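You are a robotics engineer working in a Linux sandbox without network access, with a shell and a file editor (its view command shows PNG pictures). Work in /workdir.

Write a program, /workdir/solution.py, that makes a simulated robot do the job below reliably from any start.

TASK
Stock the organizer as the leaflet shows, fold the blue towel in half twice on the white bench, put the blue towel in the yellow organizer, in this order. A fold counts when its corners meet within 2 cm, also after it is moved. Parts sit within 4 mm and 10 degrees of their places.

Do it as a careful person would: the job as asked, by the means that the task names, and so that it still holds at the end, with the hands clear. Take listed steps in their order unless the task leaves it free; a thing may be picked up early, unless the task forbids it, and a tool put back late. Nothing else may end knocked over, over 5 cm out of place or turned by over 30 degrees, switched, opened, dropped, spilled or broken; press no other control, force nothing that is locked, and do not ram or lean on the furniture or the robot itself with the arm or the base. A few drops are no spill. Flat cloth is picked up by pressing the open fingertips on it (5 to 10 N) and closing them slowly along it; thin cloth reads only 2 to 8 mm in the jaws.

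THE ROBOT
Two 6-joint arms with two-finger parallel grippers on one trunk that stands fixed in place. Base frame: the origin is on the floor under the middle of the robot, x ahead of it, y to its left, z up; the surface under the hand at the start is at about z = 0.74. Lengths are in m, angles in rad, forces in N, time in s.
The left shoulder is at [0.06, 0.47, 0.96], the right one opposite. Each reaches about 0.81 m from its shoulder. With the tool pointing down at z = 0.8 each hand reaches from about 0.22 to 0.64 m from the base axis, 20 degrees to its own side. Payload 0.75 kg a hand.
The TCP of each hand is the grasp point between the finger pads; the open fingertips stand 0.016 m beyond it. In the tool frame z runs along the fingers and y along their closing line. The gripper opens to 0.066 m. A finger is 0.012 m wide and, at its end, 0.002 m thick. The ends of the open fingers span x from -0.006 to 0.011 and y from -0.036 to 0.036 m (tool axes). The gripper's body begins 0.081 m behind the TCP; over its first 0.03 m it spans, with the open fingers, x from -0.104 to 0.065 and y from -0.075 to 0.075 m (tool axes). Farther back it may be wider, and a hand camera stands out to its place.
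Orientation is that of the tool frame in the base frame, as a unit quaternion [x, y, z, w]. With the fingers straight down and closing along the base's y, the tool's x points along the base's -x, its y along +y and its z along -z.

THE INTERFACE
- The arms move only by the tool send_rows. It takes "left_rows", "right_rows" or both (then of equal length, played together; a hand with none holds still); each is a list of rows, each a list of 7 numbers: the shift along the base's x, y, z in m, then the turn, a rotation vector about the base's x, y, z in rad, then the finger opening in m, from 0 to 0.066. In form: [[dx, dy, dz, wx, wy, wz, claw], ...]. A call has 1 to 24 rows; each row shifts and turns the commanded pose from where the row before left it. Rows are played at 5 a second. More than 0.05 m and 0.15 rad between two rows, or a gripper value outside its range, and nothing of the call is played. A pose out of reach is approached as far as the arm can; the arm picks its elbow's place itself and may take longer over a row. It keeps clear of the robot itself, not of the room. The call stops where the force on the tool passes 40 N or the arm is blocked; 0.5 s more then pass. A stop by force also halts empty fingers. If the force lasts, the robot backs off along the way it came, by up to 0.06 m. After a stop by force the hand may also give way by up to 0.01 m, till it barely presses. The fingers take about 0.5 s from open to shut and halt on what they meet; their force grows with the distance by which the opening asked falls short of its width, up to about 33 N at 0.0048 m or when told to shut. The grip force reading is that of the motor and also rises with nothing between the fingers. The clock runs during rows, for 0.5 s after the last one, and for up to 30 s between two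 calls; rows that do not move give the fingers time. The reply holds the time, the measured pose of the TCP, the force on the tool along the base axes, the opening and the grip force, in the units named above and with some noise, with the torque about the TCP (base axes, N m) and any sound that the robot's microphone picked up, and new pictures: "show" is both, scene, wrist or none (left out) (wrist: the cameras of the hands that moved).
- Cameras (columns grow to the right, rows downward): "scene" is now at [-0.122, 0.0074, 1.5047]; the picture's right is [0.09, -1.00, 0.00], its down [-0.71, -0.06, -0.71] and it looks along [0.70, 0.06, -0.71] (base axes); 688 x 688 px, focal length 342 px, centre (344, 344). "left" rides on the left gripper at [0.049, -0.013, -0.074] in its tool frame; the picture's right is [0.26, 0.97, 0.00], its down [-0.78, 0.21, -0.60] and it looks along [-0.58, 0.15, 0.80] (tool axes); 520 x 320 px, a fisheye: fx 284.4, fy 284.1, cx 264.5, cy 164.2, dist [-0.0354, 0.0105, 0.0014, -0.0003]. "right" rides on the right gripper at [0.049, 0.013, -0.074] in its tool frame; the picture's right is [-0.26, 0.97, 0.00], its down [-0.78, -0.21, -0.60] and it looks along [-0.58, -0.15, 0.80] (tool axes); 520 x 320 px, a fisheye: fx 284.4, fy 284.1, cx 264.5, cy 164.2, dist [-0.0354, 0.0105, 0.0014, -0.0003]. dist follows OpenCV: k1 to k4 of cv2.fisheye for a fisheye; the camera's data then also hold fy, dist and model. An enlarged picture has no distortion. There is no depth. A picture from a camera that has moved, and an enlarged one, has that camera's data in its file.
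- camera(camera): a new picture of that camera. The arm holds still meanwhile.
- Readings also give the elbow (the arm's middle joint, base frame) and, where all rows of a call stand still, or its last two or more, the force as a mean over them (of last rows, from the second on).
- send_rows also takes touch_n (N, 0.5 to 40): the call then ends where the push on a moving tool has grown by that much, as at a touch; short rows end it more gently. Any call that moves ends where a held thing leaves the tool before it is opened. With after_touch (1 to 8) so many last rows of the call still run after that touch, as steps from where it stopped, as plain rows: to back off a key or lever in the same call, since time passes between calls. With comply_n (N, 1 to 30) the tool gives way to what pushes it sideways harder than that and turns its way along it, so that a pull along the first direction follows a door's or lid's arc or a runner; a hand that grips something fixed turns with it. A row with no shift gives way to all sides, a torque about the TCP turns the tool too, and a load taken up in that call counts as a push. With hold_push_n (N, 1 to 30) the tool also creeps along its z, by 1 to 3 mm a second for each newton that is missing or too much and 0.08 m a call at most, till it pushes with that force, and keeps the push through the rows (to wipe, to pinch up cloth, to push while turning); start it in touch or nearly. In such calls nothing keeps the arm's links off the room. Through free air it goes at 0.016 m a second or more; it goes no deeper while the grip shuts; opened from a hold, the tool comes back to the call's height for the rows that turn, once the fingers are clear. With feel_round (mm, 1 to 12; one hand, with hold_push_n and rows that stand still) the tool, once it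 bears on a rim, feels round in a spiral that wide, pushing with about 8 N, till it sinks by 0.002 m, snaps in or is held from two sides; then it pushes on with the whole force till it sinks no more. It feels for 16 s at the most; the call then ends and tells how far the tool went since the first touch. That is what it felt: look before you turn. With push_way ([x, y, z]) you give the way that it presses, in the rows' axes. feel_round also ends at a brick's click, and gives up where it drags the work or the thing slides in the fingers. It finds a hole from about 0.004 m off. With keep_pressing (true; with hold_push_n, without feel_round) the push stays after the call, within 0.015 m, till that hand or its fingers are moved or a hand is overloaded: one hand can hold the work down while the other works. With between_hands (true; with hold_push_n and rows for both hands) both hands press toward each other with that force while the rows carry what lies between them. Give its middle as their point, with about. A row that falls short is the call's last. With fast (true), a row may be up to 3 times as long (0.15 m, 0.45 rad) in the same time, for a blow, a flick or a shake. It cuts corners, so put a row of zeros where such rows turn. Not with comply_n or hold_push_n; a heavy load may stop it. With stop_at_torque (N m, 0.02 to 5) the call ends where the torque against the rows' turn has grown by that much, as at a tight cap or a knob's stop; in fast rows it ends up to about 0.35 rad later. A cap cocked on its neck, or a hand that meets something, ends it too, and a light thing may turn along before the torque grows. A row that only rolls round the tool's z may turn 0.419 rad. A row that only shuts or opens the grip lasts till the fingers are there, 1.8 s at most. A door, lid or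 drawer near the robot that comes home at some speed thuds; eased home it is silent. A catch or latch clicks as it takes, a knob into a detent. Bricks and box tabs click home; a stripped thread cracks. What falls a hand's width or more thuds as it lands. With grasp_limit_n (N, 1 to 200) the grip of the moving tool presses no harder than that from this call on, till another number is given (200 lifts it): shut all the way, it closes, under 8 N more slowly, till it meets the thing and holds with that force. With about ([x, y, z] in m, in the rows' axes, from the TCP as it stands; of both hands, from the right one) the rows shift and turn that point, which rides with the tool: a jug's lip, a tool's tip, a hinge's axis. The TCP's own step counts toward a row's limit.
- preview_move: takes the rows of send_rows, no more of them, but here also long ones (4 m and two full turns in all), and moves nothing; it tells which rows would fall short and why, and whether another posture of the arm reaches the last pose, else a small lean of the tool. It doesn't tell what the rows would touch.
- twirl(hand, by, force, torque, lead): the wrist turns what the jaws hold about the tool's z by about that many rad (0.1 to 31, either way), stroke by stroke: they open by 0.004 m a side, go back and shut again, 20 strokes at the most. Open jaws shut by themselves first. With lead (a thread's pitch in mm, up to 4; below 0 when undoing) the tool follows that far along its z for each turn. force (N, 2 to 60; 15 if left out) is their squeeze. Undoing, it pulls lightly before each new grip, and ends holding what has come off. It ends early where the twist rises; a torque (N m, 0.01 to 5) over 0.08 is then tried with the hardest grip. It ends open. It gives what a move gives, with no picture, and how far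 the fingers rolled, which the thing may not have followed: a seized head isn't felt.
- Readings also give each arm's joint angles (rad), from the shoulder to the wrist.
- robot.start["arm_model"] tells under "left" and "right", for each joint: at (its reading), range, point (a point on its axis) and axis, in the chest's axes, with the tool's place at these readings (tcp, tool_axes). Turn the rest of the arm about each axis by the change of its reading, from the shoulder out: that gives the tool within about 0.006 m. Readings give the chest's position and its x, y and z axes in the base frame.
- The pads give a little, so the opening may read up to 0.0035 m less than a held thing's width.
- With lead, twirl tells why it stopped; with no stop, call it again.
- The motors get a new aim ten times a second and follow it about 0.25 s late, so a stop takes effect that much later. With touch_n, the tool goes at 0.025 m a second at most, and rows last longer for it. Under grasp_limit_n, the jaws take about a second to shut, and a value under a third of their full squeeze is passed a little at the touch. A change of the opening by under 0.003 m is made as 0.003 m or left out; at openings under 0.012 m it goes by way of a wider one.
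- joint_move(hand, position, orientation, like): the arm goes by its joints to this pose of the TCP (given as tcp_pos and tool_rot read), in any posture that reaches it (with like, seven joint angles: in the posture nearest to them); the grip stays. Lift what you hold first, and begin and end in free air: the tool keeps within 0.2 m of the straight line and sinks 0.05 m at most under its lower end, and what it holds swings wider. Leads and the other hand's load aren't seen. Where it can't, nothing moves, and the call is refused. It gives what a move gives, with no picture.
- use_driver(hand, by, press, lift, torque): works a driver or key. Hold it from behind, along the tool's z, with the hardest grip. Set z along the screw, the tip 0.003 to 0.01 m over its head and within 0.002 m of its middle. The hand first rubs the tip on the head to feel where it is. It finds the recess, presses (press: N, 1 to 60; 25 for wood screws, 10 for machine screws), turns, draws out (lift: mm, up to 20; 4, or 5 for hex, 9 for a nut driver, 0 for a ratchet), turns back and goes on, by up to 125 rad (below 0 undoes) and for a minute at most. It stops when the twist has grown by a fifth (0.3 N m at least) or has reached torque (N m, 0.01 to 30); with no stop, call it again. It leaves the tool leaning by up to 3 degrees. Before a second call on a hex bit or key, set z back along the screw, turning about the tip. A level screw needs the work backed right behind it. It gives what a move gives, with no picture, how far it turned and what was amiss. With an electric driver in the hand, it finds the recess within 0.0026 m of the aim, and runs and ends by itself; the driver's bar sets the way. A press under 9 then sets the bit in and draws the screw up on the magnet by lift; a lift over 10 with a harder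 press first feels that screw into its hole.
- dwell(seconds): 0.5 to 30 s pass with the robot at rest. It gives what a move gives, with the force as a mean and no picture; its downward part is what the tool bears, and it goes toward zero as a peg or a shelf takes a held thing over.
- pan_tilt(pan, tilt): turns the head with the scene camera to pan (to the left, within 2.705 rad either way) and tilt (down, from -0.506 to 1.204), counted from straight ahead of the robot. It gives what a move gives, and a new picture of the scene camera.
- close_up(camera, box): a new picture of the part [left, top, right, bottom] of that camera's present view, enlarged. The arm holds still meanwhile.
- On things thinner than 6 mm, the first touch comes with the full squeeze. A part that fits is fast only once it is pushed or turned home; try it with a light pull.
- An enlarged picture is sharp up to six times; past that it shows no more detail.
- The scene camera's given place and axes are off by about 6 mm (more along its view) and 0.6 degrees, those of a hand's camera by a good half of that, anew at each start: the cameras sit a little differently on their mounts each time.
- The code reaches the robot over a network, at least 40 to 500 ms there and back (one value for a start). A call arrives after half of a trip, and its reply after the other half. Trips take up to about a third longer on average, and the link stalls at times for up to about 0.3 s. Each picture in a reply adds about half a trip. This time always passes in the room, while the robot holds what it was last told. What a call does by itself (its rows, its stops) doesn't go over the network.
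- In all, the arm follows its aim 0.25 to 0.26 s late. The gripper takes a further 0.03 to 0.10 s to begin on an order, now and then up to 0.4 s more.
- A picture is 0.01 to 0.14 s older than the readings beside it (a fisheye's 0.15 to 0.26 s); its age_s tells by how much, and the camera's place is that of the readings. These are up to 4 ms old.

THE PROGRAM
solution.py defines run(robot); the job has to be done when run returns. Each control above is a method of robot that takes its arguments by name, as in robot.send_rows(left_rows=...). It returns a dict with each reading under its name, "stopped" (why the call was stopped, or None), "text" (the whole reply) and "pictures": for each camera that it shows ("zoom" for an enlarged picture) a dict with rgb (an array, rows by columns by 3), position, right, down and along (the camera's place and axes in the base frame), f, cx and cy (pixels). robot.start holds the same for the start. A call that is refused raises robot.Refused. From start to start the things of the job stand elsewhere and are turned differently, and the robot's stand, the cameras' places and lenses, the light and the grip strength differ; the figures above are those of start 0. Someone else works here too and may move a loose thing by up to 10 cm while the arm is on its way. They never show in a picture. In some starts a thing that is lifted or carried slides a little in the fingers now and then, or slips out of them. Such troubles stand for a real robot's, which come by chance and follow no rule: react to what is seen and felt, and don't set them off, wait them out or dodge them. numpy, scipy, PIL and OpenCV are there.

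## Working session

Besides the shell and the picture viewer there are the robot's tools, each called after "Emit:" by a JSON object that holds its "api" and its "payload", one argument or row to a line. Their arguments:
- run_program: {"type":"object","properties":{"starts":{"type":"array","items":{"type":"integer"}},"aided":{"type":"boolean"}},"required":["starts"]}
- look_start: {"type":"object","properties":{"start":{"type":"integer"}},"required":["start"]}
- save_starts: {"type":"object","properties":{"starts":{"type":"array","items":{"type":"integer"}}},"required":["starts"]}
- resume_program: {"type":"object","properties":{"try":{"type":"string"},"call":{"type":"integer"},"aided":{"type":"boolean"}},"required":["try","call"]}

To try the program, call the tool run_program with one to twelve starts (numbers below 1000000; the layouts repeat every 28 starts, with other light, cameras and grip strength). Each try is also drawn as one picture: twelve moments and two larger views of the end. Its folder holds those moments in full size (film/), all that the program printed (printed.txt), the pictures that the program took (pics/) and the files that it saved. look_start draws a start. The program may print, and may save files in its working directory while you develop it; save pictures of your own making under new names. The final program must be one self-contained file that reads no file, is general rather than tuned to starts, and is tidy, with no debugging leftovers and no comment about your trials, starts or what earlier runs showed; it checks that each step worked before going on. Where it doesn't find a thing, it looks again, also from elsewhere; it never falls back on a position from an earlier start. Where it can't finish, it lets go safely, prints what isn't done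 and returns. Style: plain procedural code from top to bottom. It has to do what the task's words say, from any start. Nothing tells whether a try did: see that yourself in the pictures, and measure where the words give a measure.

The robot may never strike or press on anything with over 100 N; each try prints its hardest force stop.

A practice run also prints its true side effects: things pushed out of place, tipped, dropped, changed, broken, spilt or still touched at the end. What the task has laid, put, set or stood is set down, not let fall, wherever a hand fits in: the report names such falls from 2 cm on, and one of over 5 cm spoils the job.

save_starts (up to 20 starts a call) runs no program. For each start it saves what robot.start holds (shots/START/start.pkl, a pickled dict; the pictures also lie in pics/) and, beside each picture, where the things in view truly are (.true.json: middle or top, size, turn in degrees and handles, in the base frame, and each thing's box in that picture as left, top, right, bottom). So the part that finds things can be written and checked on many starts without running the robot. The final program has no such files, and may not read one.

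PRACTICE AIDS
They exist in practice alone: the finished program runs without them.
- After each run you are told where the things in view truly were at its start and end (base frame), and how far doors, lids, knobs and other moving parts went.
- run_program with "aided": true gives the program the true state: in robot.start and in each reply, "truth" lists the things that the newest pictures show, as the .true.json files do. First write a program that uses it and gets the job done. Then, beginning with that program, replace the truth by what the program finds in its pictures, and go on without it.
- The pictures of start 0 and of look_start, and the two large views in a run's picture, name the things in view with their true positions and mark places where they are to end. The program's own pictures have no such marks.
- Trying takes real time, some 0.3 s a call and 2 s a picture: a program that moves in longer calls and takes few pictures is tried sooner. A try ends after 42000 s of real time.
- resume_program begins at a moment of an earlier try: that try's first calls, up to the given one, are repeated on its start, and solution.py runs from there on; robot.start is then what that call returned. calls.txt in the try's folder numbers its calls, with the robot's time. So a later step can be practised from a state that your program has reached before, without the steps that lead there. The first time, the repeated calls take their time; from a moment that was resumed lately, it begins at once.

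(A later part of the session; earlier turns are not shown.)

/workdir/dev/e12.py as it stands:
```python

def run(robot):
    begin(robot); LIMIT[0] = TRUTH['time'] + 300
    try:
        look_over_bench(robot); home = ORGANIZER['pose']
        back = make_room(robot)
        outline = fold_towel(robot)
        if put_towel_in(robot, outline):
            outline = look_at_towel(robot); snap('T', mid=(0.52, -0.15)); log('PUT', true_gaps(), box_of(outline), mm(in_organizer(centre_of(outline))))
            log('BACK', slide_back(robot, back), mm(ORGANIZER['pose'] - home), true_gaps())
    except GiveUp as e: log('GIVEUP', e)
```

```bash
cd /workdir; sed -i 's/history, least = \[\], 0.42/history, least = [], 0.2/; s/history, least = \[\], 0.3/history, least = [], 0.2/' dev/p5_towel.py; cat dev/mock.py; cat /tmp/t11.py 2>/dev/null | head -30
```

```text
# mock.py start : dry-runs solution.py with a kinematic robot and stored pictures (catches python errors / row limits)
import sys,os,pickle,json,runpy,copy,glob,numpy as np,cv2
from scipy.spatial.transform import Rotation as Rot
s=int(sys.argv[1]); S=pickle.load(open(f'/workdir/shots/{s}/start.pkl','rb'))
S['truth']=json.load(open(f'/workdir/shots/{s}/pics/000_scene.true.json'))['things']+[{'name':'yellow organizer','top':[0.5,0,0.744],'yaw':-90}]
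class Refused(Exception): pass
class Robot:
    Refused=Refused
    def __init__(s):
        s.start=S; s.t=0; s.n=0; s.pics=0
        s.P={h:[np.array(S[h+'_tcp_pos']),Rot.from_quat(S[h+'_tool_rot']),0.066] for h in('left','right')}
    def reply(s,show=()):
        s.n+=1
        if s.n>3000: raise SystemExit('too many calls')
        r={k:v for k,v in S.items() if k!='pictures'}; r.update(time=s.t,stopped=None,text='',pictures={})
        for h,(p,R,g) in s.P.items(): r.update({h+'_tcp_pos':list(p),h+'_tool_rot':list(R.as_quat()),h+'_grip_width':max(g,float(os.environ.get('W',0.002)))})
        for c in show:
            P=dict(S['pictures'][c]); s.pics+=1
            if c!='scene':
                M=s.P[c][1]*Rot.from_quat(S[c+'_tool_rot']).inv()
                P['position']=s.P[c][0]+M.apply(np.array(P['position'])-S[c+'_tcp_pos'])
                for k in('right','down','along'): P[k]=M.apply(np.array(P[k]))
            r['pictures'][c]=P
        return r
    def send_rows(s,left_rows=None,right_rows=None,show=None,fast=False,**kw):
        bad=set(kw)-{'touch_n','hold_push_n','feel_round','grasp_limit_n','comply_n','push_way','after_touch','about','keep_pressing'}; assert not bad,bad
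        json.dumps([left_rows,right_rows,kw]); hs=[]
        for h,rows in(('left',left_rows),('right',right_rows)):
            if rows is None: continue
            assert 1<=len(rows)<=24; hs.append(h); k=3 if fast else 1
            for r in rows:
                assert np.linalg.norm(r[:3])<=0.05*k and np.linalg.norm(r[3:6])<=0.15*k and 0<=r[6]<=0.066,r
                s.P[h]=[s.P[h][0]+r[:3],Rot.from_rotvec(r[3:6])*s.P[h][1],r[6]]
            n=len(rows)
        s.t+=0.2*n+0.8
        return s.reply({None:[],'none':[],'wrist':hs,'scene':['scene'],'both':hs+['scene']}[show])
    def pan_tilt(s,pan,tilt): return s.reply(['scene'])
    def camera(s,camera): return s.reply([camera])
    def dwell(s,seconds): s.t+=seconds; return s.reply()
    def close_up(s,camera,box):
        P=s.reply([camera])['pictures'][camera]; l,t,r,b=box; assert r>l>=0 and b>t>=0,box
        N=688 if camera=='scene' else 520; k=N/max(r-l,b-t)
        P['rgb']=cv2.resize(P['rgb'][t:b,l:r],None,fx=k,fy=k,interpolation=cv2.INTER_CUBIC); P.update(f=P['f']*k,cx=(P['cx']-l)*k,cy=(P['cy']-t)*k); P.pop('dist',None); P.pop('fy',None)
        return {'pictures':{'zoom':P},'stopped':None,'text':'','truth':S['truth']}
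d=f'/tmp/mock/999_start{s}'; os.system(f'rm -rf {d}; mkdir -p {d}'); os.chdir(d)
R=Robot(); runpy.run_path('/workdir/solution.py')['run'](R); print('mock ok: calls',R.n,'sim s',round(R.t),'pics',R.pics)

def run(robot):
    global corner_in, tc
    begin(robot); look_over_bench(robot); place_organizer(ORGANIZER['pose'] - [0, 0.31, 0]); stand_aside(robot)
    corner_in = lambda cam, p, i: p
    tc = lambda: np.array([[0.33, -0.05, 0.741], [0.33, 0.28, 0.741], [0.62, 0.28, 0.741], [0.62, -0.05, 0.741]])
    P = {'point': tc()[3, :2] - [0.0, 0], 'inward': unit(np.array([-1., 1]))}; Q = {'point': tc()[2, :2], 'inward': unit(np.array([-1., -1]))}
    print(nip_yaw('right', P, 0), nip_yaw('left', Q, 0))
    P = {'point': tc()[0, :2], 'inward': unit(np.array([1., 1]))}; Q = {'point': tc()[1, :2], 'inward': unit(np.array([1., -1]))}
    tc0 = tc; fold_one(robot, P, Q)
    out = np.vstack([np.linspace(a, b, 100) for a, b in zip([(.33, -.05), (.48, -.05), (.48, .28), (.33, .28)], [(.48, -.05), (.48, .28), (.33, .28), (.33, -.05)])])
    R0[0] = tc(); fold_two(robot, out, 0, 1); out[:, 1] = -0.05 + (out[:, 1] + 0.05) / 2; transfer(robot, out)
    slide_organizer(robot, np.array([0, 0.31]))
```

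```bash
cd /workdir && ls dev && wc -l dev/p*.py dev/x_*.py dev/e12.py && cat dev/b.sh && cat dev/p1_core.py
```

```text
an1.py
an2.py
an3.py
an4.py
an5.py
an6.py
an7.py
an8.py
b.sh
base.py
c1.py
c2.py
c3.py
c4.py
c5.py
cal0.pkl
cal0.py
cal1.py
cloth.py
copt.py
crop.py
e1.py
e10.py
e11.py
e12.py
e2.py
e3.py
e4.py
e5.py
e6.py
e7.py
e8.py
e9.py
jit.py
kin0.py
kv.py
lib.py
mock.py
mont.py
motion.py
old
p1_core.py
p2_see.py
p3_stock.py
p4_slide.py
p5_towel.py
pm.py
queue.json
s1.py
sc.py
sheet0.py
show.py
t1.py
t_push.py
tops.py
tx1.py
tx2.py
tx3.py
v1.py
v10.py
v11.py
v2.py
v3.py
v4.py
v5.py
v6.py
v7.py
v8.py
v9.py
wv.py
x_dev.py
x_towel.py
   482 dev/p1_core.py
   372 dev/p2_see.py
   497 dev/p3_stock.py
   132 dev/p4_slide.py
   568 dev/p5_towel.py
     8 dev/pm.py
    64 dev/x_dev.py
    31 dev/x_towel.py
    11 dev/e12.py
  2165 total
#!/bin/bash
# b.sh expfile : build solution.py from the parts + dev helpers + experiment
cd /workdir; cat dev/p[0-8]_*.py dev/x_*.py dev/$1 > solution.py
import cv2
import numpy as np
from scipy.optimize import least_squares
from scipy.spatial import cKDTree
from scipy.spatial.transform import Rotation

# ---------------------------------------------------------------- the robot and the bench

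BENCH = 0.74
SHOULDER = {'left': np.array([0.06, 0.47, 0.96]), 'right': np.array([0.06, -0.47, 0.96])}
SIDE = {'left': 1, 'right': -1}
UPPER_ARM, BEND, FOREARM, HAND = np.hypot(0.0595, 0.3), np.arctan2(0.0595, 0.3), 0.3, 0.1998
REACH = 0.59                 # the farthest that the wrist is sent from the shoulder
TIP = 0.016                  # the fingertips beyond the TCP
OPEN = 0.066
DOWN = np.diag([-1.0, 1.0, -1.0])
UP = np.array([0.0, 0.0, 1.0])

# What is known of each arm (readings, friction state, calibration) and of the scene camera.
ARM = {hand: {'slack': np.zeros(6), 'grip': OPEN, 'error': np.zeros(14)} for hand in SHOULDER}
SCENE = {'error': np.zeros(6)}


class GiveUp(Exception):
    """A step can't be finished."""


# ---------------------------------------------------------------- geometry

def rot(vector):
    return Rotation.from_rotvec(vector).as_matrix()


def rot_y(angle):
    return rot(np.multiply.outer(angle, [0, 1, 0]).reshape(-1, 3)).reshape(np.shape(angle) + (3, 3))


def rot_z(angle):
    return rot(np.multiply.outer(angle, [0, 0, 1]).reshape(-1, 3)).reshape(np.shape(angle) + (3, 3))


def norm(vectors):
    return np.linalg.norm(vectors, axis=-1)


def unit(vectors):
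    return vectors / np.maximum(norm(vectors), 1e-12)[..., None]


def wrap(angle):
    return (angle + np.pi) % (2 * np.pi) - np.pi


def bearing(vector):
    return np.arctan2(vector[1], vector[0])


def heading(angle):
    return np.array([np.cos(angle), np.sin(angle)])


def at(point, z):
    return np.array([point[0], point[1], z])


def tool(yaw, tilt=0.0):
    """Fingers down, closing across the heading yaw, their tips tilted toward that heading."""
    return rot_z(yaw) @ rot_y(-tilt) @ DOWN


def turn_between(a, b):
    return Rotation.from_matrix(b @ a.T).as_rotvec()


def yaw_of(hand, pose):
    """The hand's yaw, counted so that it lies within the wrist's range round the arm's own bearing."""
    outward = bearing(pose[0] - HAND * pose[1][:, 2] - SHOULDER[hand])
    return outward + wrap(bearing(pose[1][:, 1]) - np.pi / 2 - outward)


def line(hand, start, end, step=0.035, turn=0.13):
    """Poses between two poses, without the first, with the wrist going straight."""
    wrist, swing = start[0] - HAND * start[1][:, 2], yaw_of(hand, end) - yaw_of(hand, start)
    shift, lean = end[0] - HAND * end[1][:, 2] - wrist, turn_between(start[1], rot_z(-swing) @ end[1])
    count = max(1, int(np.ceil(max(norm(end[0] - start[0]) / step, np.hypot(swing, norm(lean)) / turn))))
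    shares = np.arange(1, count + 1) / count
    turned = rot_z(swing * shares) @ rot(np.outer(shares, lean)) @ start[1]
    return list(zip(wrist + np.outer(shares, shift) + HAND * turned[..., 2], turned))


# ---------------------------------------------------------------- the arm's model

def forward(hand, q):
    upper = rot_z(q[0]) @ rot_y(q[1])
    fore = upper @ rot_y(q[2])
    axes = fore @ rot_z(q[3]) @ rot_y(q[4]) @ rot_z(q[5])
    return SHOULDER[hand] + upper @ [0.0595, 0, 0.3] + FOREARM * fore[:, 2] + HAND * axes[:, 2], axes


def inverse(hand, position, axes):
    """The joint angles for a pose, or for many."""
    wrist = position - HAND * axes[..., 2] - SHOULDER[hand]
    fold = np.arccos(np.clip((norm(wrist) ** 2 - UPPER_ARM ** 2 - FOREARM ** 2) / (2 * UPPER_ARM * FOREARM), -1, 1))
    waist = np.arctan2(wrist[..., 1], wrist[..., 0])
    pitch = (np.arctan2(norm(wrist[..., :2]), wrist[..., 2]) + fold
             - np.arctan2(FOREARM * np.sin(fold), UPPER_ARM + FOREARM * np.cos(fold)))
    rest = np.swapaxes(rot_z(waist) @ rot_y(pitch), -1, -2) @ axes
    return np.stack([waist, pitch - fold - BEND, fold + BEND, np.arctan2(rest[..., 1, 2], rest[..., 0, 2]),
                     np.arccos(np.clip(rest[..., 2, 2], -1, 1)), np.arctan2(rest[..., 2, 1], -rest[..., 2, 0])], -1)


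def reaches(hand, position, axes, reach=REACH):
    span = norm(position - HAND * axes[..., 2] - SHOULDER[hand])
    q = np.abs(inverse(hand, position, axes))
    return (0.16 < span) & (span < reach) & (q[..., 3] < 1.6) & (0.25 < q[..., 4]) & (q[..., 4] < 2.08) & (q[..., 5] < 2.9)


def joint_error(q, error):
    """How far the joints truly are from their readings: an offset each, and a sag under the arm's weight."""
    upper, fore, hand = np.sin([q[1] + BEND, q[1] + q[2], q[1] + q[2] + q[4]])
    sag = error[12:14] * [(upper + 0.7 * fore + 0.15 * hand) / 1.5 - 0.8, fore + 0.2 * hand - 1]
    return error[:6] + [0, sag[0], sag[1], 0, 0, 0]


def true_pose(hand, read, error):
    q = inverse(hand, *read)
    return forward(hand, q + joint_error(q, error))


def read_joints(hand, pose):
    """The joint readings at which the tool truly has this pose."""
    q, error = inverse(hand, *pose), ARM[hand]['error']
    return q - joint_error(q - joint_error(q, error), error)


def lead(q, slack):
    """How far the command has to run ahead of the joints, slack being the way (-1 to 1) they last went."""
    out = UPPER_ARM * np.sin(q[1] + BEND) + FOREARM * np.sin(q[1] + q[2]) + HAND * np.sin(q[1] + q[2] + q[4])
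    band = np.array([0.002, np.interp(out, [0.3, 0.4, 0.55], [0.013, 0.016, 0.02]), 0.007, 0.002, 0.002, 0.001])
    return slack * band + [0, np.interp(out, [0.35, 0.55], [0, -0.016]), 0, 0, 0, 0]


def tcp(hand):
    return true_pose(hand, ARM[hand]['read'], ARM[hand]['error'])


# ---------------------------------------------------------------- cameras

def given_camera(picture):
    camera = dict(picture, pos=np.array(picture['position']))
    camera['axes'] = np.column_stack([picture['right'], picture['down'], picture['along']])
    return camera


def scene_camera(picture, error):
    camera = given_camera(picture)
    camera.update(pos=camera['pos'] + error[:3], axes=rot(error[3:]) @ camera['axes'])
    return camera


def hand_camera(picture, hand, read, error):
    camera = given_camera(picture)
    position, axes = true_pose(hand, read, error)
    camera.update(pos=position + axes @ ((camera['pos'] - read[0]) @ read[1] + error[6:9]),
                  axes=axes @ rot(error[9:12]) @ read[1].T @ camera['axes'])
    return camera


def lens(camera, angle):
    return 1 + sum(k * angle ** (2 * i + 2) for i, k in enumerate(camera['dist']))


def project(camera, points):
    local = (points - camera['pos']) @ camera['axes']
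    if 'dist' in camera:
        radius = np.maximum(norm(local[..., :2]), 1e-9)
        angle = np.arctan2(radius, local[..., 2])
        scale = angle * lens(camera, angle) / radius
    else:
        scale = 1 / np.maximum(local[..., 2], 1e-6)
    return local[..., :2] * scale[..., None] * [camera['f'], camera.get('fy', camera['f'])] + [camera['cx'], camera['cy']]


def rays(camera, pixels):
    flat = (np.asarray(pixels) - [camera['cx'], camera['cy']]) / [camera['f'], camera.get('fy', camera['f'])]
    depth = np.ones(flat.shape[:-1])
    if 'dist' in camera:
        angle = bent = np.maximum(norm(flat), 1e-9)
        for _ in range(6):
            angle = bent / lens(camera, angle)
        depth = bent / np.tan(angle)
    return unit(np.concatenate([flat, depth[..., None]], -1)) @ camera['axes'].T


def on_level(origin, directions, z=BENCH):
    return origin + directions * ((z - origin[2]) / np.minimum(directions[..., 2], -0.05))[..., None]


def sample(camera, points, image=None, outside=0):
    """The picture's values where these points (a grid) appear in it."""
    pixels = project(camera, points).astype(np.float32)
    return cv2.remap(camera['rgb'] if image is None else image, pixels[..., 0], pixels[..., 1], cv2.INTER_LINEAR,
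                     borderValue=outside)


def level_grid(middle, half, pitch, z=BENCH):
    steps = np.arange(-half, half, pitch)
    return np.stack(np.broadcast_arrays(middle[0] + steps[:, None], middle[1] + steps[None], z), -1)


def box_around(camera, points):
    pixels = project(camera, np.asarray(points))
    size = camera['rgb'].shape[1::-1]
    low, high = np.clip(pixels.min(0), 0, np.subtract(size, 12)), np.clip(pixels.max(0), 12, size)
    return [int(low[0]), int(low[1]), int(max(high[0], low[0] + 12)), int(max(high[1], low[1] + 12))]


def scene_zoom(robot, middle, half):
    """An enlarged picture of the scene camera round a point."""
    camera = scene_camera(SCENE['picture'], SCENE['error'])
    corners = [middle + half * (a * camera['axes'][:, 0] + b * camera['axes'][:, 1]) for a in (-1, 1) for b in (-1, 1)]
    picture = note(robot.close_up(camera='scene', box=box_around(camera, corners)))['pictures']['zoom']
    return scene_camera(picture, SCENE['error'])


def hand_view(robot, hand):
    picture = note(robot.camera(camera=hand))['pictures'][hand]
    return hand_camera(picture, hand, ARM[hand]['read'], ARM[hand]['error'])


def mounted(camera, pose):
    """A hand's camera in the tool's axes."""
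    return dict(camera, pos=(camera['pos'] - pose[0]) @ pose[1], axes=pose[1].T @ camera['axes'])


def covered(camera, clouds, margin=0):
    """The pixels that the hulls of these clouds of points cover."""
    mask = np.zeros(camera['rgb'].shape[:2], np.uint8)
    for cloud in clouds:
        cv2.fillConvexPoly(mask, cv2.convexHull(np.clip(project(camera, cloud), -2000, 3000).round().astype(np.int32)), 1)
    return cv2.dilate(mask, np.ones((2 * margin + 1,) * 2))


# ---------------------------------------------------------------- moving

def note(reply):
    for hand, arm in ARM.items():
        if hand + '_tcp_pos' in reply:
            arm['read'] = np.array(reply[hand + '_tcp_pos']), Rotation.from_quat(reply[hand + '_tool_rot']).as_matrix()
            arm['width'] = reply[hand + '_grip_width']
            arm['force'] = np.array(reply[hand + '_wrist_force'])
    return reply


def send(robot, commands, grips, **options):
    """Plays each hand's list of command poses, the first of which is where its command stands."""
    rows = {hand: [] for hand in commands}
    for k in range(1, len(next(iter(commands.values())))):
        steps = {hand: np.r_[poses[k][0] - poses[k - 1][0], turn_between(poses[k - 1][1], poses[k][1])]
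                 for hand, poses in commands.items()}
        parts = int(max(max(norm(s[:3]) / 0.049, norm(s[3:]) / 0.147) for s in steps.values())) + 1
        for hand, step in steps.items():
            rows[hand] += [[*map(float, step / parts), float(grips[hand][k - 1])]] * parts
    count = len(next(iter(rows.values())))
    for first in range(0, count, 24):
        asked = {hand + '_rows': rows[hand][first:first + 24] for hand in rows}
        asked.update({name: value for name, value in options.items() if name != 'show' or first + 24 >= count})
        reply = note(robot.send_rows(**asked))
        for hand in rows:
            ARM[hand]['grip'] = asked[hand + '_rows'][-1][6]
        if reply['stopped']:
            break
    return reply


def follow(robot, paths, grip=None, **options):
    """Moves each hand through its true poses, with the command leading the joints by their friction."""
    count = max(map(len, paths.values()))
    commands, grips = {}, {}
    for hand, path in paths.items():
        arm = ARM[hand]
        q = inverse(hand, *arm['read'])
        commands[hand] = [forward(hand, q + lead(q, arm['slack']))]
        for pose in path + path[-1:] * (count - len(path)):
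            before, q = q, read_joints(hand, pose)
            arm['slack'] = np.clip(arm['slack'] + (q - before) / 0.0015, -1, 1)
            commands[hand].append(forward(hand, q + lead(q, arm['slack'])))
        grips[hand] = np.broadcast_to(arm['grip'] if grip is None else grip, count)
    return send(robot, commands, grips, **options)


def move(robot, hand, position, axes, step=0.035, **options):
    return follow(robot, {hand: line(hand, tcp(hand), (np.array(position, float), axes), step)}, **options)


def move_through(robot, hand, poses, step=0.035, **options):
    path = [tcp(hand)]
    for pose in poses:
        path += line(hand, path[-1], pose, step)
    return follow(robot, {hand: path[1:]}, **options)


def settle(robot, hand, position, axes, within=0.0015, tries=3):
    """Corrects what is left of a move."""
    for _ in range(tries):
        if norm(tcp(hand)[0] - position) < within:
            break
        move(robot, hand, position, axes)


def hold_still(robot, hand, grips, **options):
    """Rows that move only the fingers."""
    still = [ARM[hand]['read']] * (len(grips) + 1)
    return send(robot, {hand: still}, {hand: grips}, **options)


def parked(hand):
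    """A pose in which the arm hides nothing of the bench from the scene camera."""
    return np.array([0.22, 0.72 * SIDE[hand], 1.02]), tool(0.7 * SIDE[hand])


# ---------------------------------------------------------------- calibration on the bench's scratches

def scratches(camera, middle, half):
    """The scratches near a point: for each its ray in the camera's axes, then numbers for its shade and direction."""
    grid = level_grid(middle, half, 0.001)
    colour = cv2.GaussianBlur(sample(camera, grid).astype(np.float32), (0, 0), 0.8) + 1
    grey = colour.mean(2)
    bare = (np.ptp(colour, axis=2) < 0.33 * colour.max(2)) & (colour[..., 2] < 1.12 * colour[..., 0]) & (grey > 20)
    if bare.sum() < 1000:
        return np.zeros((0, 6))
    bare &= grey > 0.42 * np.percentile(grey[bare], 85)
    bare &= camera['pos'][2] - BENCH > 0.5 * norm(grid - camera['pos'])
    bare = cv2.erode(bare.astype(np.uint8), np.ones((7, 7)))
    contrast = np.log((grey + 0.5) / (cv2.medianBlur(np.clip(grey, 0, 255).astype(np.uint8), 17) + 1.0))
    found = []
    for shade, least in ((-1, 0.055), (1, 0.045)):
        count, labels, stats, _ = cv2.connectedComponentsWithStats((shade * contrast > least).astype(np.uint8))
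        for label in np.flatnonzero((stats[:, 4] >= 10) & (stats[:, 4] < 250)):
            left, top, width, height = stats[label, :4]
            cells = tuple(np.add(np.nonzero(labels[top:top + height, left:left + width] == label), [[top], [left]]))
            weights = shade * contrast[cells]
            if not bare[cells].all() or weights.max() < 1.5 * least:
                continue
            spread, ways = np.linalg.eigh(np.cov(grid[cells][:, :2].T, aweights=weights))
            if spread[0] < 0.0016 ** 2:
                ray = unit((weights @ grid[cells] / weights.sum() - camera['pos']) @ camera['axes'])
                length = min(np.sqrt(12 * spread[1]), 0.015)
                found.append([*ray, 0.05 * shade, *(0.8 * length * heading(2 * bearing(ways[:, 1])))])
    return np.array(found).reshape(-1, 6)


def laid_out(camera, marks):
    """The scratches' places on the bench, followed by their shades and directions."""
    return np.column_stack([on_level(camera['pos'], marks[:, :3] @ camera['axes'].T)[:, :2], marks[:, 3:]])


def finger_mask(pictures):
    """What stays dark in all of a hand's pictures."""
    grey = np.percentile([picture['rgb'].max(2) for picture in pictures], 70, axis=0).astype(np.float32)
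    dark, light = np.percentile(grey, [12, 70])
    return cv2.GaussianBlur(grey, (0, 0), 0.6) < (dark + light) / 2


FINGER_CORNERS = np.array([[0.0072, -0.0334, TIP], [0.0072, 0.0334, TIP]])


def fingertip_pixels(camera, read, mask):
    """Where the outermost corners of the open fingers are in a hand's picture."""
    pixels, tips = np.column_stack([columns, rows]), []
    for corner in FINGER_CORNERS:
        tip, back = project(camera, read[0] + np.array([corner, corner - [0.003, 0, 0.02]]) @ read[1].T)
        near = pixels[norm(pixels - tip) < 28]
        if len(near) < 20:
            return None
        height = near @ unit(tip - back)
        tips.append(near[height > height.max() - 0.7].mean(0))
    return np.array(tips)


def rough_error(hand, views, tree):
    """The joint offsets for the turn of the hand that lays most of its scratches on the scene camera's."""
    steps = np.radians(np.arange(-7.5, 7.6, 1.5))
    turns = Rotation.from_rotvec(np.stack(np.meshgrid(steps, steps, steps), -1).reshape(-1, 3)).as_matrix()
    score = np.zeros(len(turns))
    for picture, read, marks in views:
        camera, waist = given_camera(picture), rot_z(inverse(hand, *read)[0])
        turned = waist @ turns @ waist.T
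        origins = (read[0] + turned @ (camera['pos'] - read[0]))[:, None]
        ways = np.einsum('tij,nj->tni', turned @ camera['axes'], marks[:, :3])
        places = (origins + ways * (BENCH - origins[..., 2:]) / ways[..., 2:])[..., :2]
        looks = np.broadcast_to(marks[:, 3:], (len(turns), len(marks), 3))
        score += np.exp(-0.5 * (tree.query(np.concatenate([places, looks], -1))[0] / 0.008) ** 2).sum(1)
    read = views[0][1]
    waist = rot_z(inverse(hand, *read)[0])
    best = waist @ turns[np.argmax(score)] @ waist.T
    return np.r_[inverse(hand, read[0], best @ read[1]) - inverse(hand, *read), np.zeros(8)]


def fit_errors(scene_marks, views, tips):
    """Fits the errors of the scene camera and of both arms. Returns them, and each hand's count of matches."""
    def errors(x):
        return {'scene': x[:6], 'left': x[6:20], 'right': x[20:]}

    def mapped(x):
        return laid_out(scene_camera(SCENE['picture'], x[:6]), scene_marks)

    def seen(x):
        return np.vstack([laid_out(hand_camera(picture, hand, read, errors(x)[hand]), marks)
                          for hand in ARM for picture, read, marks in views[hand]])

    def misfit(x):
        parts = [((seen(x) - mapped(x)[nearest])[matched, :2] / 0.0012).ravel(), x / usual]
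        for hand in ARM:
            if tips[hand] is not None:
                picture, read, _ = views[hand][0]
                position, axes = true_pose(hand, read, errors(x)[hand])
                corners = project(hand_camera(picture, hand, read, errors(x)[hand]), position + FINGER_CORNERS @ axes.T)
                parts.append((corners - tips[hand]).ravel() / 0.8)
        return np.concatenate(parts)

    usual = np.r_[[0.006] * 3, [0.008] * 3, np.tile([0.05] * 6 + [0.003] * 3 + [0.005] * 3 + [0.01] * 2, 2)]
    tree = cKDTree(mapped(np.zeros(6)))
    x = np.concatenate([np.zeros(6)] + [rough_error(hand, views[hand], tree) for hand in ARM])
    for gate in (0.02, 0.014, 0.01, 0.007, 0.006, 0.005):
        gaps, nearest = cKDTree(mapped(x)).query(seen(x))
        matched = gaps < gate
        x = least_squares(misfit, x, loss='soft_l1', x_scale=usual, max_nfev=6).x
    close = norm((seen(x) - mapped(x)[nearest])[:, :2]) < 0.0015
    split = sum(len(marks) for _, _, marks in views['left'])
    return errors(x), {'left': close[:split].sum(), 'right': close[split:].sum()}


# Poses (x, y, z, yaw, tilt) from which the left and the right hand look at the bench.
SURVEY = [((0.36, 0.47, 0.93, 0.0, 0.0), (0.36, -0.36, 0.95, 0.0, 0.0)),
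          ((0.52, 0.55, 0.92, 0.2, 0.0), (0.44, -0.16, 0.95, 0.8, 0.0)),
          ((0.66, 0.60, 0.92, 0.3, 0.5), (0.42, 0.03, 0.94, 0.9, 0.4)),
          ((0.76, 0.52, 0.90, 0.0, 0.7), (0.38, 0.12, 0.92, 1.5, 0.55)),
          ((0.58, 0.58, 0.93, 1.0, 0.0), (0.36, -0.02, 0.96, -0.4, 0.0)),
          ((0.41, 0.60, 0.92, 1.2, 0.0), (0.32, -0.18, 0.94, 2.2, 0.0)),
          ((0.52, 0.38, 0.96, -0.2, -0.35), (0.50, -0.22, 0.95, 1.6, 0.0)),
          ((0.59, 0.42, 0.92, -0.8, 0.0), (0.62, -0.26, 0.95, 0.4, 0.35)),
          ((0.67, 0.36, 0.94, -0.15, 0.45), (0.66, -0.42, 0.95, 0.0, 0.5)),
          ((0.52, 0.25, 0.93, 0.8, 0.0), (0.57, -0.38, 0.95, -0.8, 0.0)),
          ((0.42, 0.12, 0.94, -0.8, 0.0), (0.50, -0.38, 0.97, 0.2, -0.35)),
          ((0.42, -0.03, 0.94, -0.9, 0.4), (0.45, -0.45, 0.95, -1.4, 0.0)),
          ((0.36, 0.30, 0.93, -1.6, 0.0), (0.38, -0.30, 0.95, 1.2, 0.0))]


def calibrate(robot):
    """Finds how far the arms and the cameras are from where they are read."""
    follow(robot, {hand: line(hand, tcp(hand), parked(hand), 0.045) for hand in ARM})
    SCENE['picture'] = note(robot.pan_tilt(pan=0.08, tilt=0.85))['pictures']['scene']
    SCENE['bench'] = [scene_zoom(robot, np.array([0.55, y, BENCH]), 0.31) for y in (0.5, 0.05, -0.38)]
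    scene_marks = np.vstack([scratches(camera, (0.58, y), 0.38) for camera, y in zip(SCENE['bench'], (0.5, 0.05, -0.38))])
    views = {hand: [] for hand in ARM}
    for shift in ([0, 0, 0], [-0.03, 0.04, 0.02], [-0.05, 0, 0]):
        for poses in SURVEY:
            goals = {hand: (np.add(pose[:3], shift), tool(*pose[3:])) for hand, pose in zip(ARM, poses)}
            follow(robot, {hand: line(hand, tcp(hand), goals[hand], 0.045) for hand in ARM})
            pictures = send(robot, {hand: [ARM[hand]['read']] * 2 for hand in ARM}, {hand: [OPEN] for hand in ARM},
                            show='wrist')['pictures']
            for hand in ARM:
                camera = given_camera(pictures[hand])
                marks = scratches(camera, camera['pos'] + 0.15 * camera['axes'][:, 2], 0.36)
                views[hand].append((pictures[hand], ARM[hand]['read'], marks))
        tips = {}
        for hand in ARM:
            ARM[hand]['fingers'] = finger_mask([view[0] for view in views[hand]])
            tips[hand] = fingertip_pixels(given_camera(views[hand][0][0]), views[hand][0][1], ARM[hand]['fingers'])
        errors, matches = fit_errors(scene_marks, views, tips)
        if min(matches.values()) >= 30:
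            break
    else:
        raise GiveUp('the hands could not be located over the bench')
    SCENE['error'] = errors['scene']
    SCENE['bench'] = [scene_camera(camera, SCENE['error']) for camera in SCENE['bench']]
    for hand in ARM:
        ARM[hand]['error'] = errors[hand]
        ARM[hand]['camera'] = mounted(hand_view(robot, hand), tcp(hand))
    return {hand: [hand_camera(picture, hand, read, errors[hand]) for picture, read, _ in views[hand]] for hand in ARM}
```

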